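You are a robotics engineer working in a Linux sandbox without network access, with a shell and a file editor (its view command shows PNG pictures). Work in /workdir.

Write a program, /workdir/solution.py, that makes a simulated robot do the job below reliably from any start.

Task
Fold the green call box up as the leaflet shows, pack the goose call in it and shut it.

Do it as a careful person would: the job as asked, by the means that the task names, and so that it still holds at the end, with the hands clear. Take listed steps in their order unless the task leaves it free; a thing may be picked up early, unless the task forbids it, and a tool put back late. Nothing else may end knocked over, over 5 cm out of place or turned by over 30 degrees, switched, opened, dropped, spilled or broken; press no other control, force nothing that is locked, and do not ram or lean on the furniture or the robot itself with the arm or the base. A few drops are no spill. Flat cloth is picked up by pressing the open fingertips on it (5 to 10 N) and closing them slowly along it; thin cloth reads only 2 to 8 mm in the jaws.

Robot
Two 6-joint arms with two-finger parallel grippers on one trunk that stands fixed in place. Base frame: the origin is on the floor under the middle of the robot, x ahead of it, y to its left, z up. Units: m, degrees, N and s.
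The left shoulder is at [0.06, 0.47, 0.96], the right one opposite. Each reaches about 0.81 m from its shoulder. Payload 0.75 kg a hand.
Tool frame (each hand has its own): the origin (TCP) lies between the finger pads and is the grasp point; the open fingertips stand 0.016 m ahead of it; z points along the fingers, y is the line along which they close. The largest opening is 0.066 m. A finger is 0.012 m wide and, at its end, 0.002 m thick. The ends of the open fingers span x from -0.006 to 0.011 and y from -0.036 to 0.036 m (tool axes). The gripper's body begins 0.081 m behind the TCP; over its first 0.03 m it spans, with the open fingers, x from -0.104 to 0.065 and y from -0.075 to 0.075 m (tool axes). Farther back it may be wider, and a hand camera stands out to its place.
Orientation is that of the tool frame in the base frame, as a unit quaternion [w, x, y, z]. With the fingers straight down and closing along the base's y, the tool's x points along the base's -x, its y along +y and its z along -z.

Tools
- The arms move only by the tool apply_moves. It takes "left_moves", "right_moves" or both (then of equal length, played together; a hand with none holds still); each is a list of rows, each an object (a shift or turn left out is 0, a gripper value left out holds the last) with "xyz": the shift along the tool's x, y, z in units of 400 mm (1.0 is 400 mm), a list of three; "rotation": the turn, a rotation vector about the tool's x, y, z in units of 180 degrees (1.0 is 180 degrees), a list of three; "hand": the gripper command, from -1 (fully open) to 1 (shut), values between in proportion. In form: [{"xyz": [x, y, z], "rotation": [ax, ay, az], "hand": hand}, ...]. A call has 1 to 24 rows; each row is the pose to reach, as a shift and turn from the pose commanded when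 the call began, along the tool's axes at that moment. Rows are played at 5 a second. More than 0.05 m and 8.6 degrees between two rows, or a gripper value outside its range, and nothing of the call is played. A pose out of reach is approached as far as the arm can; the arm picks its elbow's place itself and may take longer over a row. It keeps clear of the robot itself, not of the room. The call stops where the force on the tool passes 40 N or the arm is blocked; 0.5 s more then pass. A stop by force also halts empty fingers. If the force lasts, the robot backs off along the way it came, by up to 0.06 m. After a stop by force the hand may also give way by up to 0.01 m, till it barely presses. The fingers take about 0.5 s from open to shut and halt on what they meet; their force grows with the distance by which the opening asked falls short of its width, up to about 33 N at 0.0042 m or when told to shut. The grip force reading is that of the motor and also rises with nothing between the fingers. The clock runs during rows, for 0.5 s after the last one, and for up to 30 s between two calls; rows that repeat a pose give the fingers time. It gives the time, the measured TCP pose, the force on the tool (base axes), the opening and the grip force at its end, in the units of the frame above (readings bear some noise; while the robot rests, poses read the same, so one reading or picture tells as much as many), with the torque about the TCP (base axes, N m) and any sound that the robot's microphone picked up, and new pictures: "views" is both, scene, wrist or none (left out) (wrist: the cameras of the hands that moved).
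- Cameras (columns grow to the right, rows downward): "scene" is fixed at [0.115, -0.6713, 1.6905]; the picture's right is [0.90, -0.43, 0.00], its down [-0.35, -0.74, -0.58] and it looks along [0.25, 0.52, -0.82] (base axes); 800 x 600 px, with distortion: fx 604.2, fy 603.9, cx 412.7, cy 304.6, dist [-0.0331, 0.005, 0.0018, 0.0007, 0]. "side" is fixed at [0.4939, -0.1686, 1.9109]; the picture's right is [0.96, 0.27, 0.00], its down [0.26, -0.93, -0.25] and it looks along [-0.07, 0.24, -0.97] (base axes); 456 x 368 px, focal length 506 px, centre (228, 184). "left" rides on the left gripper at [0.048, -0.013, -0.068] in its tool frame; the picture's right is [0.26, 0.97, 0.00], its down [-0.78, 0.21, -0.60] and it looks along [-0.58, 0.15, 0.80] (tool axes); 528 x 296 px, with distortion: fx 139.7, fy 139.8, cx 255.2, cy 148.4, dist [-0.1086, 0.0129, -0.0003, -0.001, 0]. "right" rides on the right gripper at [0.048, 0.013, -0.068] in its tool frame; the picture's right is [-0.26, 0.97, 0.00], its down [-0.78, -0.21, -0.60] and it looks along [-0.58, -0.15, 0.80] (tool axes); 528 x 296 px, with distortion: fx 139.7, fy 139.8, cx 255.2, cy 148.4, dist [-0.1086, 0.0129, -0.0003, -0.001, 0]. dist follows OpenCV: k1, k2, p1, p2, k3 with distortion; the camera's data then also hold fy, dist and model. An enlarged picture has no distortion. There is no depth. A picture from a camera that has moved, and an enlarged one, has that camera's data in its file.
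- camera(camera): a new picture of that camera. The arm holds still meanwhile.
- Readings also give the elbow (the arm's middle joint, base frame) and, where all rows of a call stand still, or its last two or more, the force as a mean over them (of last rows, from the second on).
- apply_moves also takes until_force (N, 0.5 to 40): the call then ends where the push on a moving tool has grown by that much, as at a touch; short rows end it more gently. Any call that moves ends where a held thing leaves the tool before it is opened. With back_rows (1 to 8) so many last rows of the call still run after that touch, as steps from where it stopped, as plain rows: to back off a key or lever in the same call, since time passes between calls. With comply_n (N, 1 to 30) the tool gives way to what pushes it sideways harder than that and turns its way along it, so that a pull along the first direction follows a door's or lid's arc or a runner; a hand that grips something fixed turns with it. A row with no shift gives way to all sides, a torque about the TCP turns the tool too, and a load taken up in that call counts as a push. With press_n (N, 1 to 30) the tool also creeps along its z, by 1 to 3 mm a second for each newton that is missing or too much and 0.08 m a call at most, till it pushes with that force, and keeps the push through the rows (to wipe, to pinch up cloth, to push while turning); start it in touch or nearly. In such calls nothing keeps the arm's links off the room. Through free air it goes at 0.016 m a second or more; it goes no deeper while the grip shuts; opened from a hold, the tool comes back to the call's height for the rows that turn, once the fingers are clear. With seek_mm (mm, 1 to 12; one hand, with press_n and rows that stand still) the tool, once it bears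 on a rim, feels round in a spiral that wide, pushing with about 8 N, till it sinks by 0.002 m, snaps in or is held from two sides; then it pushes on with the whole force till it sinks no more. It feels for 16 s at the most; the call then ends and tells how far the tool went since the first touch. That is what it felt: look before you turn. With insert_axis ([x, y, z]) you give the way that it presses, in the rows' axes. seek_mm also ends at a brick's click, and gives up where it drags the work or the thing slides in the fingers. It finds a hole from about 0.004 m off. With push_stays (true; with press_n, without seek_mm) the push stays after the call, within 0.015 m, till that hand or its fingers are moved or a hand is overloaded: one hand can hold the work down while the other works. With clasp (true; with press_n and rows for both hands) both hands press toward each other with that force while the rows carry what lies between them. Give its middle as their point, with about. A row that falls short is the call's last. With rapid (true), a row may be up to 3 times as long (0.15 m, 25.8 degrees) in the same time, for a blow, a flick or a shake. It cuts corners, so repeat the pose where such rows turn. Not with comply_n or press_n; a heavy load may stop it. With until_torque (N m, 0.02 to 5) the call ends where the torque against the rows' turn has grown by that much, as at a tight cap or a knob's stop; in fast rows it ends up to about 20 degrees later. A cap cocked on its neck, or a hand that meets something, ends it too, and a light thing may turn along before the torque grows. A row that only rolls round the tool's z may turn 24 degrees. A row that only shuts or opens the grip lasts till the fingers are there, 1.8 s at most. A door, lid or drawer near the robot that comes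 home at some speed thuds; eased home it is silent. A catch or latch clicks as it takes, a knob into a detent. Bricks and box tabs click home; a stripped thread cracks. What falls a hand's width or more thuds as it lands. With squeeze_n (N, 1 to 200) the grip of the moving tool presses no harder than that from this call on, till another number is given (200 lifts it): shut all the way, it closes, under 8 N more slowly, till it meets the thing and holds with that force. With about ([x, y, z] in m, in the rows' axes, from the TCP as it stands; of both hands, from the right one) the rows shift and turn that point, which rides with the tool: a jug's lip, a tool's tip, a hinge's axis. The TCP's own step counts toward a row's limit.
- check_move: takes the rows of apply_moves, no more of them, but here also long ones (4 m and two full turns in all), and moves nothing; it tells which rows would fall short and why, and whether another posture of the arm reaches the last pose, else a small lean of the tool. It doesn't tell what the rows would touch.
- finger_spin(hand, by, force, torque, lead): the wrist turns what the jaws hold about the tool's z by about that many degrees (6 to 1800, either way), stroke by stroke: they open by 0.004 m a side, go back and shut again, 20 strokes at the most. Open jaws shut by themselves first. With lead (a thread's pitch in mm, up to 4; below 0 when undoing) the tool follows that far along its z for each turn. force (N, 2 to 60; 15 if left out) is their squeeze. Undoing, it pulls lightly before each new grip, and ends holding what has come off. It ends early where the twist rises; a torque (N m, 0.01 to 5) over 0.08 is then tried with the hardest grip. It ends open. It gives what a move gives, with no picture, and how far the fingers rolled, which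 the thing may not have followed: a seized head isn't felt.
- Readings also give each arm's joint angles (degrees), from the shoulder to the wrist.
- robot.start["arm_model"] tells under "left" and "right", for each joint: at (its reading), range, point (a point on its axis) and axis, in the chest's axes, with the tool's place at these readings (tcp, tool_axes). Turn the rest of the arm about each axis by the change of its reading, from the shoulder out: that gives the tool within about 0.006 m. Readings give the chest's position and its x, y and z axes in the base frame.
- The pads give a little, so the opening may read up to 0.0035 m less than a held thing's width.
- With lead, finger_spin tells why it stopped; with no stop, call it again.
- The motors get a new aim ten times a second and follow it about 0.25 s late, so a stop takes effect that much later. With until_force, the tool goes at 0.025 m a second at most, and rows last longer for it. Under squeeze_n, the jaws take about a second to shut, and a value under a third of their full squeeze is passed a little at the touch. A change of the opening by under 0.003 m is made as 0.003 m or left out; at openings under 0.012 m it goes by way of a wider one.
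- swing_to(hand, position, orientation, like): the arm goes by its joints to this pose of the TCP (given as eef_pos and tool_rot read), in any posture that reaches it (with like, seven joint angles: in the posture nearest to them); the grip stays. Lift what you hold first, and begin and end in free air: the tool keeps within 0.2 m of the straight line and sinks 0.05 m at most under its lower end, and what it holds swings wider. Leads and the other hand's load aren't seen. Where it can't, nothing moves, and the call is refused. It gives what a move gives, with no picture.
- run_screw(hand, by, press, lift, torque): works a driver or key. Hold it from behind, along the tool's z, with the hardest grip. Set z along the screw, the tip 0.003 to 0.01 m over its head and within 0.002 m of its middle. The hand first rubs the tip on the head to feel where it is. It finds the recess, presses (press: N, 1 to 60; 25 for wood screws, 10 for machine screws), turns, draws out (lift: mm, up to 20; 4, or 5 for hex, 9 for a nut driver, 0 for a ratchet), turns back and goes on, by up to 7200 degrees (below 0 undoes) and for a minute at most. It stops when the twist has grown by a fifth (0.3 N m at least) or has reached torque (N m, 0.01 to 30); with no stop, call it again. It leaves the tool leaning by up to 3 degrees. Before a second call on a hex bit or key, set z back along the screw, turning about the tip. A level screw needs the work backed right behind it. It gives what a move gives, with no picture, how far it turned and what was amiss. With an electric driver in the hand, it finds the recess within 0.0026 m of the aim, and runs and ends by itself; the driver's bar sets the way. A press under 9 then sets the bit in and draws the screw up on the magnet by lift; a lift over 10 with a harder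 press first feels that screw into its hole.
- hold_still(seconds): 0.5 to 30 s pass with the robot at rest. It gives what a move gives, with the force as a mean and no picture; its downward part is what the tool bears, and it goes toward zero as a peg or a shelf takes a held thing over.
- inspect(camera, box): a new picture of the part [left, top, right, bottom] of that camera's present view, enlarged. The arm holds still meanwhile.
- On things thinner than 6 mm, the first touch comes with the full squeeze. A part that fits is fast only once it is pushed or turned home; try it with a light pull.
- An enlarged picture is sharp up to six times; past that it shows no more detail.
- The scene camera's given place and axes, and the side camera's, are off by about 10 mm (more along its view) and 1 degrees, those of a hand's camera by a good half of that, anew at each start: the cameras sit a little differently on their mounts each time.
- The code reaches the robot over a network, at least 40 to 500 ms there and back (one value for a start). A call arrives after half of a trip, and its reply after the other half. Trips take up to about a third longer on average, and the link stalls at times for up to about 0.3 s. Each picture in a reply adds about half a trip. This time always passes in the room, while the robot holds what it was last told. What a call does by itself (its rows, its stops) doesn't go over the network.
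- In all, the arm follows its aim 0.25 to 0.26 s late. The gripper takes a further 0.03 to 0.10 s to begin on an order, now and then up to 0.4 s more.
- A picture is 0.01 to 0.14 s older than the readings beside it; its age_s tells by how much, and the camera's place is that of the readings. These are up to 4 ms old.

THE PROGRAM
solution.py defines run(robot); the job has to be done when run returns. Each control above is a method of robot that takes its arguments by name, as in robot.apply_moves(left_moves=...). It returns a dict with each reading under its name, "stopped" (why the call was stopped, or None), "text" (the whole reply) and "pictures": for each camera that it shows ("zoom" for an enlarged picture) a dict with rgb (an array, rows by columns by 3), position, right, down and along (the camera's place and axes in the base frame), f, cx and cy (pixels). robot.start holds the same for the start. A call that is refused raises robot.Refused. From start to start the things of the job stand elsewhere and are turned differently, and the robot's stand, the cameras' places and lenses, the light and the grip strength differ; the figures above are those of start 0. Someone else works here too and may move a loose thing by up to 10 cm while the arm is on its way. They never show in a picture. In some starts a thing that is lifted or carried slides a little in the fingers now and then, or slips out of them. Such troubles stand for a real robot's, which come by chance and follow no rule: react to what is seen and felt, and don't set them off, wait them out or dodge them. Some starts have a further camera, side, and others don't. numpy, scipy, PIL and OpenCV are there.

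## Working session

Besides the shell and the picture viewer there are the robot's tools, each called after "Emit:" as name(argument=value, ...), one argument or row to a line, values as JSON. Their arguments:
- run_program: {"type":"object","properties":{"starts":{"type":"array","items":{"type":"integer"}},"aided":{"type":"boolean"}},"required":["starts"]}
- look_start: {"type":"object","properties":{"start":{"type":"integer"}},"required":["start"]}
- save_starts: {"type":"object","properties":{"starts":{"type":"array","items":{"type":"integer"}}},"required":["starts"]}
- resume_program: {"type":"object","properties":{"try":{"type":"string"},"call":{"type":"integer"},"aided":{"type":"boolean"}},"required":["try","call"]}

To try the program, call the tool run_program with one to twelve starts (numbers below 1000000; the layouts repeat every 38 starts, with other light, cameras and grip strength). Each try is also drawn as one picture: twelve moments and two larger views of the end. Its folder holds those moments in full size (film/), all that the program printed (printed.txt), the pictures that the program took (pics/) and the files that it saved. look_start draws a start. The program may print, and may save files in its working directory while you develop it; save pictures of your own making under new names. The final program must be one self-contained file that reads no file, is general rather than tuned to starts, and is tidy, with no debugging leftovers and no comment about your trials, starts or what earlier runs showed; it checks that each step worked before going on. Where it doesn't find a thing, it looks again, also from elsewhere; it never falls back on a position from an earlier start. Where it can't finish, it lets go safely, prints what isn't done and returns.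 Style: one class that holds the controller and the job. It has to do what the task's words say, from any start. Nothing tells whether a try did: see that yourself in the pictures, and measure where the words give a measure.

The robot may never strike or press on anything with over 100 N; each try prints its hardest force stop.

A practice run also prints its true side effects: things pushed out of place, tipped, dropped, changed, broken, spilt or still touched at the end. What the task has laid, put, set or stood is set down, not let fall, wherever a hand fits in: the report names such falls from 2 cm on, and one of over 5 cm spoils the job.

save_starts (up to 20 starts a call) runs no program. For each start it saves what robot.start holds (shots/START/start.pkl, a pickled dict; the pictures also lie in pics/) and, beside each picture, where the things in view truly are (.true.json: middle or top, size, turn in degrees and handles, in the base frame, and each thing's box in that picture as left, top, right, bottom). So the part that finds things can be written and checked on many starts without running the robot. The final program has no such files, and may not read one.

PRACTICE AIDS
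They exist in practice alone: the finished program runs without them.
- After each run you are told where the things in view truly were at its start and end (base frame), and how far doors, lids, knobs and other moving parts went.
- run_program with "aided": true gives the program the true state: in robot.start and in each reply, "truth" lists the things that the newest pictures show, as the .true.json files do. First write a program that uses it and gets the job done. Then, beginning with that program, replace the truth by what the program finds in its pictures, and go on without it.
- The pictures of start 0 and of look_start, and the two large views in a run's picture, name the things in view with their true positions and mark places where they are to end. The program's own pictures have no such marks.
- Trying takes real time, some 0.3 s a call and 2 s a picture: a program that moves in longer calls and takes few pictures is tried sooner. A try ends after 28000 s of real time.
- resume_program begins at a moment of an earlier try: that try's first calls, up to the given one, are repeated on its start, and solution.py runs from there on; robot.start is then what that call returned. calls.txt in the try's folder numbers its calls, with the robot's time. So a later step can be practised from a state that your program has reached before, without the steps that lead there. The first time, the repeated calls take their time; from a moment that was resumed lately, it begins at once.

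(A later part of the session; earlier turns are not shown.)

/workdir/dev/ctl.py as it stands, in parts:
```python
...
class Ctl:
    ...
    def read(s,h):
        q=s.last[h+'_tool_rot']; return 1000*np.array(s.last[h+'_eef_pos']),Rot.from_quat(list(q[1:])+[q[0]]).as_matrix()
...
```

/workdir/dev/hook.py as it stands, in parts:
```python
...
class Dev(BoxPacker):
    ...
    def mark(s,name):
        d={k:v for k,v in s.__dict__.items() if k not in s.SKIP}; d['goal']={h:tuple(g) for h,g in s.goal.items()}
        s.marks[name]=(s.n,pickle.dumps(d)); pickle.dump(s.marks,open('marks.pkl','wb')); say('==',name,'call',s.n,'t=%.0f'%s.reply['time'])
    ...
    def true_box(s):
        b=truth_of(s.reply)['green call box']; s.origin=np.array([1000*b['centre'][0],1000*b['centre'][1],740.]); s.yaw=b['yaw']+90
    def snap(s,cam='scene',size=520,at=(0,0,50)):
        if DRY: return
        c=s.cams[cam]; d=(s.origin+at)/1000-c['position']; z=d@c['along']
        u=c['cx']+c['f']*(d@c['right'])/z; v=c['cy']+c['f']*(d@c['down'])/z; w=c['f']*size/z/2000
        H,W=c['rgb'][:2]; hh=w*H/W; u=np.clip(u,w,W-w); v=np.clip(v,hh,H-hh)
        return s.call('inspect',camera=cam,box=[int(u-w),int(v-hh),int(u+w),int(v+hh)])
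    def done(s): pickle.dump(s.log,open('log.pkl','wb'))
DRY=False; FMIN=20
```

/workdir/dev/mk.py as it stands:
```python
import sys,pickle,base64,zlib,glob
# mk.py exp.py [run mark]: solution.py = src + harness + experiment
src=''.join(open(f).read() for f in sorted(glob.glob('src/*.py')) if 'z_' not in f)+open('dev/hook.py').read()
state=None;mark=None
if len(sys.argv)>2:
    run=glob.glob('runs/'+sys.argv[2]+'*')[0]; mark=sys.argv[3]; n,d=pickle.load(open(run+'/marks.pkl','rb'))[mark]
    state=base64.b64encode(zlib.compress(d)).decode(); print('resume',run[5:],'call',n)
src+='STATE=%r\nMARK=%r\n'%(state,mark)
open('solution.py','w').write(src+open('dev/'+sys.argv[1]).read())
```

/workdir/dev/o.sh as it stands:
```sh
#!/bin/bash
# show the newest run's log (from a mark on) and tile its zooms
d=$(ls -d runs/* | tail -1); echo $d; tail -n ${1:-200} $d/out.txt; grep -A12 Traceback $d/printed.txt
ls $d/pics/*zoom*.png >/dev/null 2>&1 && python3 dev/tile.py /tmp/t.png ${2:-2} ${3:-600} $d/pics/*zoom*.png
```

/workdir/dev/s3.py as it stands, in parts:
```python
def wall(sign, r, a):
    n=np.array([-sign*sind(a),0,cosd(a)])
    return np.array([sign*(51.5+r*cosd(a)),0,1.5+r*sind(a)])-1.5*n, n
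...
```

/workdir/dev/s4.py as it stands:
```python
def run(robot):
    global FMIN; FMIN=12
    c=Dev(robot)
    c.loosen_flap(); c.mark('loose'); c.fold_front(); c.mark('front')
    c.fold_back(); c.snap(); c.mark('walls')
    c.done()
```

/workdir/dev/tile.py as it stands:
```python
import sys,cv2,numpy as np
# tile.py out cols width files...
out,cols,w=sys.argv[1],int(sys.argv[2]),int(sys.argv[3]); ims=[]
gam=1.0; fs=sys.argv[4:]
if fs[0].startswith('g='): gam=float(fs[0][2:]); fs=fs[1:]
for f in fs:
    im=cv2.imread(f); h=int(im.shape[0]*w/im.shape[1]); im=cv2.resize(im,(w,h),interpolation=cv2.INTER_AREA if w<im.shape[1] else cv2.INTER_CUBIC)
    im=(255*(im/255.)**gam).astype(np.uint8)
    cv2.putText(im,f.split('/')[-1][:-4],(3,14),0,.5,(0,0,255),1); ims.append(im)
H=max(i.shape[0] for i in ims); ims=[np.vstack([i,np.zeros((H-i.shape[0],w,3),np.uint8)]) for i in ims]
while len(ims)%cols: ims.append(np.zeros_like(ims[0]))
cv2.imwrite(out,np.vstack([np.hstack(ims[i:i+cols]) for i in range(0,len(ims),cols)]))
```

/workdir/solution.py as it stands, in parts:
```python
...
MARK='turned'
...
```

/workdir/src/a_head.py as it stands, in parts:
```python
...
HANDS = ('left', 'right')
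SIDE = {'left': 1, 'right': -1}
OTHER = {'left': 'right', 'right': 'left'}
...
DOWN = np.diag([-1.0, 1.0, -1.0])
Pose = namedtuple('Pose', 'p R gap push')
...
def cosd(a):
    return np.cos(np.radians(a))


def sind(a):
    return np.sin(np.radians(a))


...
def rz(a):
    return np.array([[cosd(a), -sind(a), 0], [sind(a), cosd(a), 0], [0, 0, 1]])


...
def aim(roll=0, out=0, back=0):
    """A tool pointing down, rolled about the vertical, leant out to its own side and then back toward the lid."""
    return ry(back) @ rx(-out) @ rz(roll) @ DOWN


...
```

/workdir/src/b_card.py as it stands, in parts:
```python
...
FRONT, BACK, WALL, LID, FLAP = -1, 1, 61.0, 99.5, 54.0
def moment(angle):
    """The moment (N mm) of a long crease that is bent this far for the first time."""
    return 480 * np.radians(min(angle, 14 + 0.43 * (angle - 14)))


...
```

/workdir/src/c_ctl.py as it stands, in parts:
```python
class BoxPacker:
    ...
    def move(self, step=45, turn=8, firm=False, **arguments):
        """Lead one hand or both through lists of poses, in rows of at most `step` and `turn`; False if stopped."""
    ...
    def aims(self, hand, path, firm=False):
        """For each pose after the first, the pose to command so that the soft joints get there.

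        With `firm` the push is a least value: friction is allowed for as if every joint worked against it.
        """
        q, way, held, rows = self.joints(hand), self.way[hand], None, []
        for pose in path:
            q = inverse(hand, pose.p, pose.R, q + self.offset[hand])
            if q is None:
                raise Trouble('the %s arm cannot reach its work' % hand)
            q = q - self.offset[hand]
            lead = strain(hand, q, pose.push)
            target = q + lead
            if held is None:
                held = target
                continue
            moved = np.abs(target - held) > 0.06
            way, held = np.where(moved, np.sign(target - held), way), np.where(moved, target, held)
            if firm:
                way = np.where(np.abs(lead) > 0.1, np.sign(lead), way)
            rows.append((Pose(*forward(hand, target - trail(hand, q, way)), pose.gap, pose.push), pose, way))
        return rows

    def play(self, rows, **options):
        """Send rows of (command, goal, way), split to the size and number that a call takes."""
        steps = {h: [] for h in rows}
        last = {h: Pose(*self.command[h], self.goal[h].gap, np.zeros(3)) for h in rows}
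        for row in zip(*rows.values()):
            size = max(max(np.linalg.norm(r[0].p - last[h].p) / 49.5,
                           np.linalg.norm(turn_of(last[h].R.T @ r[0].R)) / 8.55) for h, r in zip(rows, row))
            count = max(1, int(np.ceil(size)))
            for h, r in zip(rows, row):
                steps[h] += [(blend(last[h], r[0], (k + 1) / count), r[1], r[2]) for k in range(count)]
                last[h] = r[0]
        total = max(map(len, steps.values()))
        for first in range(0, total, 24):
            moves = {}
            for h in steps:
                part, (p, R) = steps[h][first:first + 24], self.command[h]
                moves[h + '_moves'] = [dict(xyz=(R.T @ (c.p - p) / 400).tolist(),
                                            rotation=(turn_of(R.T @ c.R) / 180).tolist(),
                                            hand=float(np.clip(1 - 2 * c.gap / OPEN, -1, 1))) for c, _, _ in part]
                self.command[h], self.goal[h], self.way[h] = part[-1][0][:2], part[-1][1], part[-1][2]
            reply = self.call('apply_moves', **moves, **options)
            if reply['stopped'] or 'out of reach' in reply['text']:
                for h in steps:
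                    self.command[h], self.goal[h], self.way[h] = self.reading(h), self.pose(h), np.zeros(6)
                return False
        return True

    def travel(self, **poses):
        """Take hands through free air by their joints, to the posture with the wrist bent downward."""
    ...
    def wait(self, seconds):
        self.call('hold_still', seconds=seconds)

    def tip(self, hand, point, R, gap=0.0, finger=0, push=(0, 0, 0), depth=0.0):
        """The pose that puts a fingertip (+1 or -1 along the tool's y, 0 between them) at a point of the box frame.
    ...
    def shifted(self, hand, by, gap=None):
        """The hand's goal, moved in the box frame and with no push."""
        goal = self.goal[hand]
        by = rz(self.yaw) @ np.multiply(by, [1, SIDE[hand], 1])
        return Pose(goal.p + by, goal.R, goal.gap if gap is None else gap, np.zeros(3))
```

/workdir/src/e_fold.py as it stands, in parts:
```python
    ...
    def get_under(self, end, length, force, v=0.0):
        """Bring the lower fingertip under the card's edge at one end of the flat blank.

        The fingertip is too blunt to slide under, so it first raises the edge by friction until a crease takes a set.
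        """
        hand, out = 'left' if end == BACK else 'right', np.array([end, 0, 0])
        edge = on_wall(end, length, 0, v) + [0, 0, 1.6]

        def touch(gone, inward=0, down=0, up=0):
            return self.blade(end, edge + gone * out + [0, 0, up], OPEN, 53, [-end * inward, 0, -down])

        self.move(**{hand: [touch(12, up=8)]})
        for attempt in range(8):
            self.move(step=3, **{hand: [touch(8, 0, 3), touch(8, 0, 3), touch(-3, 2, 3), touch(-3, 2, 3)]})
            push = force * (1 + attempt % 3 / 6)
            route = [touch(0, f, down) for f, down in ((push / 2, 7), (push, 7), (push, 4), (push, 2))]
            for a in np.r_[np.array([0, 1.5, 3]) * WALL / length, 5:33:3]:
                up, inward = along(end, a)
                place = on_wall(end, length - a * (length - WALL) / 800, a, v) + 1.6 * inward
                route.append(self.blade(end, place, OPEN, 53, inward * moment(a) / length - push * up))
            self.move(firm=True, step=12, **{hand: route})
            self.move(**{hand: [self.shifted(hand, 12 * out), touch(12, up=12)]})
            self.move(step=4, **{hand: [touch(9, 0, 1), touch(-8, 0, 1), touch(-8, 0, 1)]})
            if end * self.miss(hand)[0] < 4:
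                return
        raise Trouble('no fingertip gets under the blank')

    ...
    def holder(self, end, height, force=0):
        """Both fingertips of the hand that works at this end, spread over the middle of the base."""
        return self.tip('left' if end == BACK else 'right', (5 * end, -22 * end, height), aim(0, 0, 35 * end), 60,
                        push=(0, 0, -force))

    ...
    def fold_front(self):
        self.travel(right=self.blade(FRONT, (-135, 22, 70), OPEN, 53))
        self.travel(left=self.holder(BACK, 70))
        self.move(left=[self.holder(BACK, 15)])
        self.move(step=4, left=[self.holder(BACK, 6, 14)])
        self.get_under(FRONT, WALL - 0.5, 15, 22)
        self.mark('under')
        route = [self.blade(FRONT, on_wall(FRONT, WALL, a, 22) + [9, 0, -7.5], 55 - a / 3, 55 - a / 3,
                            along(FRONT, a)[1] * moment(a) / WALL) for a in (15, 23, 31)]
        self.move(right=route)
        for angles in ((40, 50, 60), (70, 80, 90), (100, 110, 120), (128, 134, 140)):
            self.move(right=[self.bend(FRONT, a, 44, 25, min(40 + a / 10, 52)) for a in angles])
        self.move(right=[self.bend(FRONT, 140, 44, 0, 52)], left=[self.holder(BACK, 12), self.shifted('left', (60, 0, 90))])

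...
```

```bash
cd /workdir && dev/o.sh 100 3 500 | cut -c1-200
```

```text
runs/031_start8
#11 L[280 -1 70] e[-0 -0 -0] R[-4 23 70] e[1 1 0] F[12 11 -6] | box=(337,53,742,93)
#12 R[-5 24 14] e[0 2 -1] F[-9 -8 5] |
#13 R[-6 22 5] e[-1 -0 -1] F[-8 -4 27] | box=(338,53,741,93)
#14 L[278 2 10] e[-0 2 0] |
#15 L[269 -1 1] e[6 -2 -1] F[9 6 10] |
#16 L[233 -1 108] e[4 -1 -4] | B=10 Lid=24 T=8
#17 L[279 3 15] e[1 2 1] | B=0 Lid=5 T=0
#18 L[262 0 1] e[4 -0 -0] F[6 7 10] | box=(338,54,741,93)
#19 L[281 -1 92] e[-1 -1 2] R[-3 23 92] e[2 1 2] |
== loose call 19 t=43
#20 R[-135 22 69] e[-0 0 -1] F[7 8 -8] |
#21 L[5 -21 70] e[-0 1 0] |
#22 L[5 -20 14] e[0 2 -1] |
#23 L[6 -20 5] e[1 2 -1] F[4 1 24] |
#24 R[-124 23 10] e[-0 1 1] |
#25 R[-113 28 1] e[-4 6 -1] F[-13 -7 14] |
#26 R[-109 25 18] e[-5 3 -16] F[-9 4 -7] | F=15
#27 R[-125 24 14] e[-1 2 0] | F=0
#28 R[-111 30 1] e[-7 8 -1] F[-10 -8 9] |
#29 R[-112 25 1] e[-3 3 -1] F[-10 -6 10] |
#30 R[-109 25 17] e[-6 3 -17] F[-10 5 -8] | F=14 box=(338,54,741,94)
#31 R[-127 24 15] e[-3 2 2] | F=1
#32 R[-111 29 1] e[-7 7 -1] F[-10 -8 8] |
#33 R[-112 24 1] e[-3 2 -1] F[-11 -6 12] |
#34 R[-80 -13 16] e[23 -35 -18] | F=2
#35 R[-125 22 14] e[-1 0 0] | box=(339,54,741,94)
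#36 R[-111 29 0] e[-6 7 -1] F[-9 -6 9] |
#37 R[-113 26 1] e[-3 4 -1] F[-11 -8 12] | F=3
#38 R[-92 4 19] e[11 -18 -15] | F=27
#39 R[-125 24 13] e[-1 2 -0] | F=9
#40 R[-110 30 1] e[-6 8 -1] F[-12 -8 11] |
#41 R[-112 25 1] e[-3 3 -1] F[-10 -7 11] |
#42 R[-92 2 3] e[11 -21 -31] | F=13 box=(338,54,741,93) stopped in row 4 (left hand): the force on the tool passed its limit at 40 N (the readings are from after the stop); the commanded pose is now t
#43 R[-124 26 20] e[-1 4 7] F[5 9 -10] | F=11 box=(339,53,741,94)
#44 R[-103 26 6] e[0 4 4] | box=(339,54,742,94)
== under call 44 t=108
#45 R[-95 27 29] e[-0 5 5] | B=4 F=27 box=(341,53,745,95,4)
#46 R[-74 29 49] e[1 7 10] F[-2 3 -12] | B=5 F=55 Lo=1 box=(342,54,746,95,5)
#47 R[-42 18 57] e[10 -5 11] | B=3 F=77 Lo=0 Lid=6 box=(338,72,744,95,3)
#48 R[-15 5 43] e[15 -17 3] | B=0 F=40 box=(336,97,742,100)
#49 R[-10 6 24] e[9 -16 -7] | F=33 box=(336,98,742,101)
#50 L[60 -31 119] e[-4 -9 23] F[-8 -8 -5] R[-9 4 23] e[10 -17 -7] g0.0 | box=(337,98,742,101)
== front call 50 t=117
#51 L[278 -6 83] e[-5 -5 13] |
#52 L[270 -4 14] e[-8 -4 12] | Lid=5
#53 L[244 -4 14] e[-8 -4 12] | Lid=4
#54 L[170 -6 106] e[-5 -6 20] | F=32
#55 L[47 -6 168] e[-5 -5 25] |
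#56 L[227 -29 39] e[-8 -6 14] g0.0 | Lid=5
== lid call 56 t=133
#57 L[101 -29 46] e[-8 -7 20] g0.0 | F=31
#58 L[54 -27 80] e[-16 -5 29] g0.0 |
#59 L[25 -21 81] e[-18 1 26] g0.0 |
#60 L[9 -19 72] e[-17 3 23] g0.0 |
#61 L[-2 -19 53] e[-12 3 17] g0.0 |
== both call 62 t=141
#63 | F=30
#64 | F=29
#65 L[66 -31 74] e[-8 -8 24] g0.0 R[-69 26 49] e[3 4 8] g0.0 F[8 10 -10] |
#66 L[128 -30 92] e[-7 -7 22] g0.0 F[-5 -9 -7] R[-111 26 87] e[0 3 6] g0.0 F[7 9 -9] |
== walls call 67 t=177
```

```bash
cd /workdir && python3 - <<'E'
import pickle,numpy as np
L=pickle.load(open('runs/031_start8/log.pkl','rb'))
for n,name,k,r,cmd,goal in L:
    if n in(25,26,42):
        print(n,r['stopped'],r['text'][:700] if n!=25 else '', r['time'])
        for h in('left','right'): print(h,np.round(cmd[h][0]),np.round(np.array(r[h+'_eef_pos'])*1000),np.round(goal[h][0]),r[h+'_wrist_force'],r[h+'_joint angles'])
E
ls runs/031_start8/film
```

```text
25 None  56.4
left [357.  84. 743.] [364.  77. 761.] [358.  70. 758.] [-2.7, 4.4, 25.0] [43.1, 36.8, 0.0, 107.0, 71.8, 24.8, 75.1]
right [370. -43. 783.] [377. -53. 780.] [367. -47. 778.] [-6.5, -13.1, 13.9] [38.7, 41.1, 0.0, 104.9, 96.5, 40.1, -42.3]
26 None time: 60.6
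left_eef_pos: [0.3638, 0.077, 0.761]
left_tool_rot: [0.214, 0.709, -0.634, 0.222]
left_wrist_force: [-2.0, 4.4, 25.4]
left_torque: [-0.08, 0.41, -0.19]
left_finger_gap: 0.0601
left_gripper_force: 0.1
left_joint angles: [43.1, 36.7, 0.0, 107.0, 71.8, 24.9, 75.2]
left_elbow: [0.226, 0.315, 1.1651]
right_eef_pos: [0.3734, -0.0484, 0.797]
right_tool_rot: [-0.022, 0.013, 0.895, 0.444]
right_wrist_force: [4.3, -8.6, -7.3]
right_torque: [-0.17, -0.2, 0.04]
right_finger_gap: 0.0659
right_gripper_force: 0.2
right_joint angles: [39.5, 38.5, 0.0, 104.7, 92.4, 39.3, -37.8]
right_elbow: [0.24, -0.3219, 1.1578]
right joints allow a turn about the tool's z of: [210.0, -140.0]
chest position: [-0 60.6
left [357.  84. 743.] [364.  77. 761.] [358.  70. 758.] [-2.0, 4.4, 25.4] [43.1, 36.7, 0.0, 107.0, 71.8, 24.9, 75.2]
right [348. -19. 819.] [373. -48. 797.] [366. -41. 810.] [4.3, -8.6, -7.3] [39.5, 38.5, 0.0, 104.7, 92.4, 39.3, -37.8]
42 stopped in row 4 (left hand): the force on the tool passed its limit at 40 N (the readings are from after the stop); the commanded pose is now the measured one time: 104.0
left_eef_pos: [0.3643, 0.0772, 0.7614]
left_tool_rot: [0.216, 0.71, -0.633, 0.222]
left_wrist_force: [-1.0, 1.1, 2.9]
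left_torque: [0.07, -0.14, 0.06]
left_finger_gap: 0.0603
left_gripper_force: 0.8
left_joint angles: [43.0, 36.8, 0.0, 107.0, 72.0, 25.0, 75.1]
left_elbow: [0.226, 0.315, 1.1651]
right_eef_pos: [0.3488, -0.0331, 0.7822]
right_tool_rot: [-0.032, -0.019, 0.89, 0.454]
right_wrist_force: [-1.1, -0.5, 1.5]
right_torque: [0.14, 0.09, 0.0]
right_finger_gap: 0.0659
right_gripper_force: 0.1
right_joint angles: [42.2, 41.0, 0.0, 104.8, 96.5, 40.8, -43.7]
right_elbow: [0.239, -0.3079, 1.1469]
right joints allow a turn about the tool's z of: [220.0, -130.0]
chest position: [-0 104.0
left [357.  84. 743.] [364.  77. 761.] [358.  70. 758.] [-1.0, 1.1, 2.9] [43.0, 36.8, 0.0, 107.0, 72.0, 25.0, 75.1]
right [343. -16. 818.] [349. -33. 782.] [366. -41. 810.] [-1.1, -0.5, 1.5] [42.2, 41.0, 0.0, 104.8, 96.5, 40.8, -43.7]
00_21s.png
01_33s.png
02_46s.png
03_61s.png
04_73s.png
05_85s.png
06_91s.png
07_102s.png
08_114s.png
09_129s.png
10_158s.png
11_177s.png
```

```bash
cd /workdir && python3 - <<'E'
import pickle,numpy as np
L=pickle.load(open('runs/031_start8/log.pkl','rb'))
for n,name,k,r,cmd,goal in L:
    if n in(26,30): print(n,r['text'][680:]); print([k for k in r])
E
grep -n "26\b" runs/031_start8/calls.txt | head -3
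```

```text
26 
chest position: [-0.0002, -0.0003, 0.96]
chest axes: [[1.0, 0.0, 0.0003], [0.0, 1.0, 0.0001], [-0.0003, -0.0001, 1.0]]
['stopped', 'text', 'time', 'left_eef_pos', 'left_tool_rot', 'left_wrist_force', 'left_torque', 'left_finger_gap', 'left_gripper_force', 'left_joint angles', 'left_elbow', 'right_eef_pos', 'right_tool_rot', 'right_wrist_force', 'right_torque', 'right_finger_gap', 'right_gripper_force', 'right_joint angles', 'right_elbow', "right joints allow a turn about the tool's z of", 'chest position', 'chest axes', 'truth']
30 .0]
chest position: [-0.0002, -0.0003, 0.96]
chest axes: [[1.0, 0.0, 0.0003], [0.0, 1.0, 0.0001], [-0.0003, -0.0001, 1.0]]
['stopped', 'text', 'time', 'left_eef_pos', 'left_tool_rot', 'left_wrist_force', 'left_torque', 'left_finger_gap', 'left_gripper_force', 'left_joint angles', 'left_elbow', 'right_eef_pos', 'right_tool_rot', 'right_wrist_force', 'right_torque', 'right_finger_gap', 'right_gripper_force', 'right_joint angles', 'right_elbow', "right joints allow a turn about the tool's z of", 'chest position', 'chest axes', 'truth']
11:11 26.3 s apply_moves
26:26 60.6 s apply_moves
54:54 126.1 s apply_moves
```

View /workdir/runs/031_start8/film/03_61s.png

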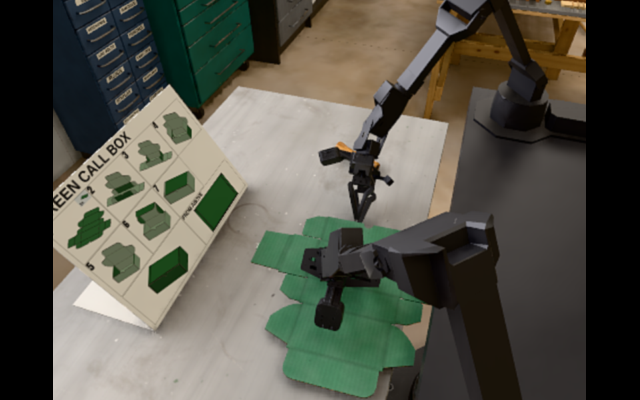

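```bash
cd /workdir && cat dev/jl.py; python3 dev/jl.py 031 right 25 27; python3 dev/jl.py 031 right 37 38
```

```text
import sys,pickle,glob
exec(open('src/a_head.py').read())
np.set_printoptions(precision=2,suppress=True,linewidth=170)
f=lambda v,k=2:'['+' '.join('%*.*f'%(k+3,k,x) for x in v)+']'
h=sys.argv[2]; a,b=map(int,sys.argv[3:5]); last=None
for n,name,k,r,cmd,goal,*_ in pickle.load(open(glob.glob('runs/'+sys.argv[1]+'*')[0]+'/log.pkl','rb')):
    if name not in('apply_moves','hold_still'): continue
    q=np.delete(np.array(r[h+'_joint angles'],float),2); J=np.radians(jacobian(h,q))
    q=q+J.T@np.linalg.solve(J@J.T+2*np.eye(3),1000*np.array(r[h+'_eef_pos'])-forward(h,q)[0])
    qc=inverse(h,*cmd[h],q); ax=linkage(h,q)[3]
    tau=-(jacobian(h,q).T@r[h+'_wrist_force']/1000+ax@r[h+'_torque'])
    if a<=n<=b: print(n,'dq',f(q-last,1),'e',f(qc-q),'tau',f(tau,1),'strain',f(strain(h,q,goal[h][3])[:3]))
    last=q
print(q)
25 dq [ 1.1  2.3 -2.5  1.4 -1.3  1.0] e [ 1.37 -0.03 -0.56  0.30 -0.19 -0.46] tau [ 1.2  4.5 -1.3  0.6 -1.4  0.1] strain [ 0.48  0.36  0.08]
26 dq [ 0.8 -2.6 -0.2 -4.1 -0.8  4.5] e [ 4.18 -1.79 -0.96 -0.01  0.70  2.03] tau [ 4.5 -4.0 -2.7  0.9  2.2  0.2] strain [ 3.44  0.37 -0.36]
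27 dq [-2.1 -0.3  2.9  2.4  1.9 -5.0] e [ 0.23 -0.27  0.13  0.44  0.19 -0.14] tau [ 0.7  1.9  1.5 -0.3  0.1  0.1] strain [ 0.00  0.00  0.00]
[ 36.82  30.65 109.15  87.51  41.08 -34.1 ]
37 dq [-0.1 -0.3  0.5 -0.8  0.3  0.2] e [ 1.16  0.07 -0.50  0.61 -0.11 -0.76] tau [ 0.3  3.5 -1.7  0.6 -1.6  0.0] strain [ 0.48  0.36  0.08]
38 dq [ 3.3 -2.3 -0.3 -3.4  0.0  5.4] e [ 1.47 -1.96 -0.75  0.19 -0.01  0.83] tau [ 1.6 -4.5 -2.7  0.7  1.2  0.0] strain [ 3.22  0.35 -0.40]
[ 36.82  30.65 109.15  87.51  41.08 -34.1 ]
```

```bash
cd /workdir && python3 - <<'E'
s=open('src/c_ctl.py').read()
s=s.replace('''            if firm:
                way = np.where(np.abs(lead) > 0.1, np.sign(lead), way)
''','''            if firm and abs(lead[2]) > 0.1:
                way[2] = np.sign(lead[2])
''').replace("friction is allowed for as if every joint worked against it.","the elbow's friction is always taken to work against it.")
s=s.replace('''                for h in steps:
                    self.command[h], self.goal[h]''','''                for h in HANDS if reply['stopped'] else steps:
                    self.command[h], self.goal[h]''')
open('src/c_ctl.py','w').write(s)
s=open('src/e_fold.py').read()
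s=s.replace("self.get_under(FRONT, WALL - 0.5, 15, 22)","self.get_under(FRONT, WALL - 0.5, 13, 22)").replace("self.holder(BACK, 6, 14)","self.holder(BACK, 6, 12)")
s=s.replace("touch(-8, 0, 1), touch(-8, 0, 1)","touch(-8, 0, 0), touch(-8, 0, 0)").replace("touch(9, 0, 1)","touch(9)")
open('src/e_fold.py','w').write(s)
E
python3 dev/mk.py s4.py 031 loose && python3 dev/dry.py 8
```

```text
resume 031_start8 call 19
== loose call 28 t=17
== under call 37 t=37
  #40 {'hands': 17}
  #41 {'hands': 19}
  #42 {'hands': 15}
== front call 43 t=45
== lid call 49 t=61
== both call 54 t=69
== walls call 58 t=102
time 102 calls 39
```

```bash
cd /workdir && cat > dev/s4.py <<'E'
def run(robot):
    global FMIN; FMIN=12
    c=Dev(robot)
    steps=[('loose',c.loosen_flap),('front',c.fold_front),('walls',c.fold_back)]
    names=['turned']+[n for n,_ in steps]
    for n,f in steps[names.index(MARK):]:
        f(); c.mark(n)
    c.snap(); c.done()
E
python3 dev/mk.py s4.py 031 loose && python3 dev/dry.py 8
```

```text
resume 031_start8 call 19
== under call 28 t=20
  #31 {'hands': 17}
  #32 {'hands': 19}
  #33 {'hands': 15}
== front call 34 t=28
== lid call 40 t=44
== both call 45 t=52
== walls call 49 t=85
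time 85 calls 30
```

Emit:
resume_program(
  try="031_start8",
  call=19,
  aided=true,
)

```text
start 8: the program ran to its end; ended at 157 s after 40 calls; force stops 0; side effects: none; picture: runs/032_start8/film.png
truly, at the start (base frame, m): green call box middle [0.348, 0.035, 0.741], turned -90.0 degrees; goose call middle [0.434, -0.28, 0.756], turned -23.0 degrees; green call box inside top [0.352, 0.035, 0.743], turned -90.0 degrees; green call box left outer wall middle [0.348, 0.164, 0.741], turned to -0.0 degrees (shut 90.0, open 0.0); green call box left front ear middle [0.267, 0.153, 0.741], turned to -0.0 degrees (shut 90.0, open 0.0); green call box left wall top middle [0.348, 0.198, 0.741], turned to -0.0 degrees (shut 90.0, open 0.0); green call box left back ear middle [0.428, 0.152, 0.741], turned to 0.0 degrees (shut 90.0, open 0.0); green call box front wall middle [0.266, 0.035, 0.741], turned to 0.0 degrees (shut 90.0, open 0.0); green call box left inner wall middle [0.348, 0.231, 0.741], turned to -0.0 degrees (shut 90.0, open 0.0); green call box right inner wall middle [0.347, -0.161, 0.741], turned to -0.0 degrees (shut 90.0, open 0.0); green call box right wall top middle [0.347, -0.128, 0.741], turned to -0.0 degrees (shut 90.0, open 0.0); green call box back wall middle [0.43, 0.035, 0.741], turned to -0.0 degrees (shut 90.0, open 0.0); green call box right outer wall middle [0.347, -0.094, 0.741], turned to -0.0 degrees (shut 90.0, open 0.0); green call box right front ear middle [0.267, -0.082, 0.741], turned to -0.0 degrees (shut 90.0, open 0.0); green call box left lid wing middle [0.51, 0.144, 0.741], turned to 0.0 degrees (shut 90.0, open 0.0); green call box right back ear middle [0.428, -0.083, 0.741],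 turned to 0.0 degrees (shut 90.0, open 0.0)
truly, at the end (base frame, m): green call box middle [0.341, 0.054, 0.741], turned 4.0 degrees; goose call middle [0.434, -0.28, 0.756], turned -23.0 degrees; green call box inside top [0.341, 0.058, 0.743], turned 4.0 degrees; green call box lid middle [0.336, 0.133, 0.848], turned to -14.9 degrees (shut 90.0, open 0.0); green call box front wall middle [0.345, 0.002, 0.772], turned to 88.5 degrees (shut 90.0, open 0.0); green call box back wall middle [0.338, 0.11, 0.772], turned to 82.6 degrees (shut 90.0, open 0.0); green call box tuck flap middle [0.335, 0.162, 0.919], turned to -0.2 degrees (shut 90.0, open 0.0); green call box right lid wing middle [0.446, 0.139, 0.848], turned to 0.2 degrees (shut 90.0, open 0.0); green call box right front ear middle [0.462, 0.005, 0.77], turned to -13.2 degrees (shut 90.0, open 0.0); green call box right back ear middle [0.455, 0.119, 0.77], turned to -4.5 degrees (shut 90.0, open 0.0); green call box left lid wing middle [0.227, 0.126, 0.848], turned to 0.0 degrees (shut 90.0, open 0.0); green call box left front ear middle [0.228, -0.01, 0.77], turned to -13.2 degrees (shut 90.0, open 0.0); green call box left back ear middle [0.221, 0.104, 0.77], turned to -4.5 degrees (shut 90.0, open 0.0); green call box right outer wall middle [0.47, 0.063, 0.742], turned to 0.0 degrees (shut 90.0, open 0.0); green call box right wall top middle [0.504, 0.065, 0.742], turned to 0.2 degrees (shut 90.0, open 0.0); green call box left outer wall middle [0.213, 0.046, 0.741], turned to -0.0 degrees (shut 90.0, open 0.0)
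truly, parts that move: green call box left outer wall turns from 90 (shut) to 0 (open) degrees: -0 at the start, -0 to 0.1 on the way, -0 at the end; green call box left front ear turns from 90 (shut) to 0 (open) degrees: -0 at the start, -27.8 to 0.2 on the way, -13.2 at the end; green call box left wall top turns from 90 (shut) to 0 (open) degrees: -0 at the start, -0 to -0 on the way, -0 at the end; green call box left back ear turns from 90 (shut) to 0 (open) degrees: 0 at the start, -16.3 to 0.2 on the way, -4.5 at the end; green call box front wall turns from 90 (shut) to 0 (open) degrees: 0 at the start, 0 to 148.1 on the way, 88.5 at the end; green call box left inner wall turns from 90 (shut) to 0 (open) degrees: -0 at the start, -0 to -0 on the way, -0 at the end; green call box right inner wall turns from 90 (shut) to 0 (open) degrees: -0 at the start, -0 to -0 on the way, 0 at the end; green call box right wall top turns from 90 (shut) to 0 (open) degrees: -0 at the start, -0 to 0.2 on the way, 0.2 at the end
```

```bash
cd /workdir && dev/o.sh 100 3 500 | cut -c1-200
```

```text
runs/032_start8
#20 R[-135 22 69] e[-0 -0 -1] F[7 10 -8] | Lid=5 box=(338,54,741,93)
#21 L[5 -21 70] e[0 1 -0] |
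#22 L[5 -21 14] e[-0 1 -1] |
#23 L[6 -20 6] e[1 2 -0] F[6 5 22] |
#24 R[-124 23 10] e[-0 1 0] |
#25 R[-113 28 1] e[-4 6 -1] |
#26 R[-84 2 35] e[18 -20 1] |
#27 R[-124 24 13] e[-1 2 -0] |
#28 R[-111 31 1] e[-7 9 -1] F[-10 -8 9] |
#29 R[-112 26 1] e[-3 4 -1] F[-9 -6 12] |
#30 R[-81 -2 33] e[21 -24 -1] |
#31 R[-126 23 15] e[-2 1 1] |
#32 R[-111 30 1] e[-7 8 -1] F[-11 -7 9] | F=1
#33 R[-113 24 1] e[-4 2 -1] F[-11 -7 13] |
#34 R[-106 23 24] e[-3 1 -10] F[-10 3 -11] | F=21 box=(338,54,741,94)
#35 R[-126 24 13] e[-2 2 -0] | F=4
#36 R[-106 25 1] e[-2 3 -1] F[-8 -8 6] | F=5
== under call 36 t=88
#37 R[-98 23 19] e[-2 1 -5] F[-2 2 -13] | F=27
#38 R[-75 25 39] e[0 3 0] F[-2 3 -13] | F=59
#39 R[-45 17 50] e[8 -5 4] F[-11 -7 6] | F=98
#40 R[-23 12 40] e[8 -10 -1] F[-10 -5 8] | F=127
#41 R[-14 12 29] e[5 -10 -2] F[-14 -7 16] | F=143 Lfe=-15 Rfe=-15
#42 L[64 -21 95] e[-1 1 -1] F[-7 -7 -7] R[-13 11 27] e[5 -11 -4] g0.0 | F=146 Lfe=-21 Rfe=-21 box=(338,55,741,94)
== front call 42 t=96
#43 L[284 -1 70] e[-0 -1 0] F[-2 -10 -7] |
#44 L[281 1 3] e[1 1 0] |
#45 L[254 1 2] e[-0 0 -1] | Lfe=-22 Rfe=-22
#46 L[178 -3 87] e[1 -3 -0] | B=21 Lid=22 T=2 box=(338,55,741,93)
#47 L[52 -1 145] e[-2 -0 1] | B=80 Lid=19 T=1
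#48 L[235 -20 24] e[0 2 -1] g0.0 | B=34 Lfe=-23 Lid=8 Rfe=-23
== lid call 48 t=113
#49 L[113 -23 24] e[3 -0 -1] g0.0 | B=52 Lid=12
#50 L[68 -20 52] e[-3 1 1] g0.0 | B=76 Lid=9
#51 L[38 -18 56] e[-5 4 2] g0.0 F[10 7 6] | B=106
#52 L[23 -17 48] e[-3 5 -1] g0.0 F[12 7 7] | B=124 Lid=-2
#53 L[10 -19 38] e[-1 3 2] g0.0 F[17 10 21] | B=140 F=147 Lbe=-4 Lfe=-24 Lid=-26 Rbe=-4 Rfe=-24 T=0 box=(340,53,741,93)
== both call 54 t=121
#55 | B=143 F=148 Lbe=-14 Lfe=-27 Lid=-31 Rbe=-14 Rfe=-27
#56 | B=144 Lbe=-16 Lfe=-28 Lid=-32 Rbe=-16 Rfe=-28 box=(340,52,741,93)
#57 L[75 -23 49] e[-0 -1 0] g0.0 R[-71 24 41] e[-0 2 1] g0.0 F[8 10 -10] | B=85 F=88 Lbe=-4 Lfe=-13 Lid=-15 Rbe=-4 Rfe=-13 box=(341,54,741,94)
#58 L[135 -24 68] e[-1 -3 -1] g0.0 R[-112 24 80] e[-1 2 -0] g0.0 F[7 7 -8] | B=83
== walls call 58 t=157
```

```bash
cd /workdir && cat > src/f_sides.py <<'E'

    # ---------------------------------------------------------------- the ears and the side walls

    def pinch(self, height, gap, v=30):
        """The right hand astride the front wall."""
        return self.tip('right', (-51.5, v, height), aim(90), gap)

    def turn_box(self, origin, yaw):
        """Take the box by its front wall and slide it to a new place."""
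        self.travel(right=self.pinch(100, 44))
        self.move(step=15, right=[self.pinch(28, 44), self.pinch(28, 0), self.pinch(28, 0)])
        (first, start), route = (self.origin, self.yaw), []
        for t in np.linspace(0, 1, 17)[1:]:
            self.origin, self.yaw = first + t**2 * (origin - first), start + t * (yaw - start)
            route.append(self.pinch(28, 0))
        self.move(right=route)
        self.move(step=15, right=[self.pinch(28, 0), self.pinch(28, 30), self.pinch(100, 30)])

    def press_base(self, hand, v=15):
        """Hold the box down with the shut fingertips on its base."""
        def stick(height, force=0):
            return self.tip(hand, (-5, v, height), aim(180, 5, -5), push=(0, 0, -force))

        self.travel(**{hand: stick(110)})
        self.move(step=25, **{hand: [stick(14)]})
        self.move(step=4, **{hand: [stick(3, 12)]})

    def fold_ear(self, hand, end):
        def stick(angle, share=1.0, clear=0):
            up, inward = np.array([-end * sind(angle), cosd(angle), 0]), np.array([-end * cosd(angle), -sind(angle), 0])
            R = rz(end * 14 * max(0, angle - 60) / 95) @ aim(-90, 52)
            return self.tip(hand, [end * 53, 95, 15] + 32 * up - (3.5 + clear) * inward, R,
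                            push=inward * share * 0.28 * moment(max(angle, 0)) / 32)

        start = stick(-25, clear=12)
        self.move(**{hand: [start._replace(p=start.p + rz(self.yaw) @ [0, 45 * SIDE[hand], 10]), start]})
        for angles in ((0, 20, 40, 60), (80, 100, 120), (135, 147, 156)):
            self.move(step=8, **{hand: [stick(a) for a in angles]})
        self.wait(10)
        self.move(step=8, **{hand: [stick(a, max(0, a - 90) / 70) for a in (140, 120, 100, 80)]})
        self.move(**{hand: [self.shifted(hand, (0, 75, 12))]})

    def fold_ears(self, hand):
        self.travel(**{hand: self.tip(hand, (70, 190, 80), aim(-90, 52))})
        self.press_base(OTHER[hand])
        for end in (BACK, FRONT):
            self.fold_ear(hand, end)
            self.snap()
        self.move(**{hand: [self.shifted(hand, (0, 0, 90))], OTHER[hand]: [self.shifted(OTHER[hand], (0, 0, 110))]})
E
cat > dev/s4.py <<'E'
def run(robot):
    global FMIN; FMIN=14
    c=Dev(robot)
    def look():
        if not DRY: c.true_box()
    def turn():
        c.travel(left=Pose(np.array([350,420,950.]),DOWN,0.,np.zeros(3))); look(); c.turn_box(np.array([385,0,740.]),0)
    steps=[('loose',c.loosen_flap),('front',c.fold_front),('walls',c.fold_back),('faced',turn),
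      ('earsL',lambda:(look(),c.fold_ears('left'))),('earsR',lambda:(look(),c.fold_ears('right')))]
    names=['turned']+[n for n,_ in steps]
    for n,f in steps[names.index(MARK):]:
        f(); c.mark(n)
    c.done()
E
python3 dev/mk.py s4.py 032 walls && python3 dev/dry.py 8
```

```text
resume 032_start8 call 58
== faced call 63 t=14
== earsL call 83 t=73
== earsR call 102 t=126
time 126 calls 44
```

Emit:
resume_program(
  try="032_start8",
  call=58,
  aided=true,
)

```text
start 8: the program ran to its end; ended at 293 s after 48 calls; force stops 0; side effects: none; picture: runs/033_start8/film.png
truly, at the start (base frame, m): green call box middle [0.348, 0.035, 0.741], turned -90.0 degrees; goose call middle [0.434, -0.28, 0.756], turned -23.0 degrees; green call box inside top [0.352, 0.035, 0.743], turned -90.0 degrees; green call box left outer wall middle [0.348, 0.164, 0.741], turned to -0.0 degrees (shut 90.0, open 0.0); green call box left front ear middle [0.267, 0.153, 0.741], turned to -0.0 degrees (shut 90.0, open 0.0); green call box left wall top middle [0.348, 0.198, 0.741], turned to -0.0 degrees (shut 90.0, open 0.0); green call box left back ear middle [0.428, 0.152, 0.741], turned to 0.0 degrees (shut 90.0, open 0.0); green call box front wall middle [0.266, 0.035, 0.741], turned to 0.0 degrees (shut 90.0, open 0.0); green call box left inner wall middle [0.348, 0.231, 0.741], turned to -0.0 degrees (shut 90.0, open 0.0); green call box right inner wall middle [0.347, -0.161, 0.741], turned to -0.0 degrees (shut 90.0, open 0.0); green call box right wall top middle [0.347, -0.128, 0.741], turned to -0.0 degrees (shut 90.0, open 0.0); green call box back wall middle [0.43, 0.035, 0.741], turned to -0.0 degrees (shut 90.0, open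 0.0); green call box right outer wall middle [0.347, -0.094, 0.741], turned to -0.0 degrees (shut 90.0, open 0.0); green call box right front ear middle [0.267, -0.082, 0.741], turned to -0.0 degrees (shut 90.0, open 0.0); green call box left lid wing middle [0.51, 0.144, 0.741], turned to 0.0 degrees (shut 90.0, open 0.0); green call box right back ear middle [0.428, -0.083, 0.741], turned to 0.0 degrees (shut 90.0, open 0.0)
truly, at the end (base frame, m): green call box middle [0.389, -0.002, 0.741], turned -92.0 degrees; goose call middle [0.434, -0.28, 0.756], turned -21.0 degrees; green call box inside top [0.393, -0.002, 0.743], turned -92.0 degrees; green call box front wall middle [0.329, 0.0, 0.77], turned to 72.8 degrees (shut 90.0, open 0.0); green call box lid middle [0.491, -0.006, 0.839], turned to -14.7 degrees (shut 90.0, open 0.0); green call box left front ear middle [0.354, 0.089, 0.776], turned to 103.1 degrees (shut 90.0, open 0.0); green call box back wall middle [0.451, -0.004, 0.77], turned to 69.3 degrees (shut 90.0, open 0.0); green call box right inner wall middle [0.381, -0.198, 0.742], turned to 0.1 degrees (shut 90.0, open 0.0); green call box left back ear middle [0.434, 0.089, 0.777], turned to 95.9 degrees (shut 90.0, open 0.0); green call box right wall top middle [0.383, -0.165, 0.742], turned to 0.1 degrees (shut 90.0, open 0.0); green call box right front ear middle [0.346, -0.09, 0.776], turned to 103.1 degrees (shut 90.0, open 0.0); green call box right outer wall middle [0.384, -0.131, 0.742], turned to 0.2 degrees (shut 90.0, open 0.0); green call box left lid wing middle [0.495, 0.103, 0.839], turned to 0.0 degrees (shut 90.0, open 0.0); green call box right back ear middle [0.426, -0.097, 0.777], turned to 94.3 degrees (shut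 90.0, open 0.0); green call box right lid wing middle [0.487, -0.115, 0.839], turned to 0.2 degrees (shut 90.0, open 0.0); green call box tuck flap middle [0.535, -0.008, 0.902], turned to -0.2 degrees (shut 90.0, open 0.0)
truly, parts that move: green call box left outer wall turns from 90 (shut) to 0 (open) degrees: -0 at the start, -0 to 0.1 on the way, 0 at the end; green call box left front ear turns from 90 (shut) to 0 (open) degrees: -0 at the start, -27.8 to 172 on the way, 103.1 at the end; green call box left wall top turns from 90 (shut) to 0 (open) degrees: -0 at the start, -0 to 0.3 on the way, 0.3 at the end; green call box left back ear turns from 90 (shut) to 0 (open) degrees: 0 at the start, -16.3 to 161 on the way, 95.9 at the end; green call box front wall turns from 90 (shut) to 0 (open) degrees: 0 at the start, 0 to 148.1 on the way, 72.8 at the end; green call box left inner wall turns from 90 (shut) to 0 (open) degrees: -0 at the start, -0 to -0 on the way, -0 at the end; green call box right inner wall turns from 90 (shut) to 0 (open) degrees: -0 at the start, -0 to 0.1 on the way, 0.1 at the end; green call box right wall top turns from 90 (shut) to 0 (open) degrees: -0 at the start, -0 to 0.2 on the way, 0.1 at the end
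```

```bash
cd /workdir && dev/o.sh 100 2 500 | cut -c1-200
```

```text
runs/033_start8
#59 L[367 -32 195] e[1 -2 1] g0.0 | B=83 F=88 Lbe=-4 Lfe=-13 Lid=-15 Rbe=-4 Rfe=-13 box=(341,54,741,94)
#60 R[-50 29 100] e[1 -1 -0] F[-17 -13 0] |
#61 R[-53 29 25] e[-2 -1 -3] g1.9 | B=82 F=90 box=(341,53,741,94)
#62 R[-51 31 28] e[1 1 -0] g1.9 F[9 -15 -7] | B=81 F=88 box=(385,-2,743,0,1)
#63 R[-49 31 102] e[2 1 2] | box=(385,-2,741,0)
== faced call 63 t=172
#64 L[70 191 80] e[-0 1 0] g0.0 |
#65 R[-18 20 108] e[1 -1 0] g0.0 |
#66 R[-3 15 110] e[2 -0 -0] g0.0 |
#67 R[-5 17 12] e[0 2 -2] g0.0 |
#68 R[-6 21 1] e[-1 5 -2] g0.0 F[-11 16 27] |
#69 L[79 117 14] e[-2 -0 -1] g0.0 | Lbe=-3
#70 L[28 113 16] e[1 -1 1] g0.0 F[11 -3 -9] | B=93 Lbe=58
#71 L[24 78 17] e[0 -4 2] g0.0 | B=77 Lbe=126
#72 L[44 69 19] e[7 2 4] g0.0 | B=69 Lbe=158
#73 | Lbe=161 box=(385,-1,741,0)
#74 L[21 104 14] e[-1 -0 -1] g0.0 | Lbe=96 box=(386,-1,741,0)
#75 L[23 180 27] e[1 1 0] g0.0 |
#77 L[-82 118 15] e[-1 1 0] g0.0 |
#78 L[-31 115 13] e[-4 0 -2] g0.0 F[-11 8 6] | F=94 Lfe=35 box=(391,-3,741,-2)
#79 L[-30 78 15] e[-7 -4 0] g0.0 | F=78 Lfe=149
#80 L[-41 65 15] e[-4 -2 -0] g0.0 | F=71 Lfe=172 box=(391,-2,741,-2)
#81 |
#82 L[-22 103 15] e[0 -1 0] g0.0 F[8 -5 -10] | Lfe=103
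#83 L[-20 177 27] e[2 -1 -0] g0.0 |
#85 L[-20 179 115] e[2 -0 -2] g0.0 R[-1 13 116] e[4 -2 3] g0.0 | box=(389,-4,741,-2)
== earsL call 85 t=236
#86 R[70 191 80] e[0 1 1] g0.0 |
#87 L[-6 14 110] e[-1 -1 -0] g0.0 F[-11 15 -0] |
#88 L[-6 15 11] e[-1 -0 -3] g0.0 |
#89 L[-8 17 3] e[-3 2 -0] g0.0 F[-3 4 27] |
#90 R[82 120 15] e[1 3 -0] g0.0 | B=71 Rbe=3
#91 R[26 112 14] e[-1 -2 -1] g0.0 F[11 -3 -10] | B=92 Rbe=66 box=(390,-4,741,-2)
#92 R[24 80 17] e[1 -2 2] g0.0 | B=78 Rbe=122
#93 R[45 69 19] e[8 2 4] g0.0 | B=69 Rbe=156
#94 | Rbe=158
#95 R[22 103 15] e[-0 -1 -0] g0.0 | Rbe=94
#96 R[23 180 26] e[0 1 -1] g0.0 |
#98 R[-83 117 14] e[-2 -1 -1] g0.0 | F=75 Rfe=-8 box=(391,-4,741,-2)
#99 R[-28 114 15] e[-1 0 -0] g0.0 | F=93 Rfe=54
#100 R[-30 78 14] e[-7 -4 -1] g0.0 | F=80 Rfe=140
#101 R[-45 64 13] e[-7 -4 -2] g0.0 | F=73 Rfe=172
#102 |
#103 R[-21 105 15] e[1 1 -0] g0.0 F[8 -6 -10] | Rfe=103
#104 R[-22 179 26] e[0 -0 -1] g0.0 |
#106 L[-7 14 115] e[-2 -1 2] g0.0 R[-22 180 118] e[0 1 1] g0.0 | box=(389,-2,741,-2)
== earsR call 106 t=293
```

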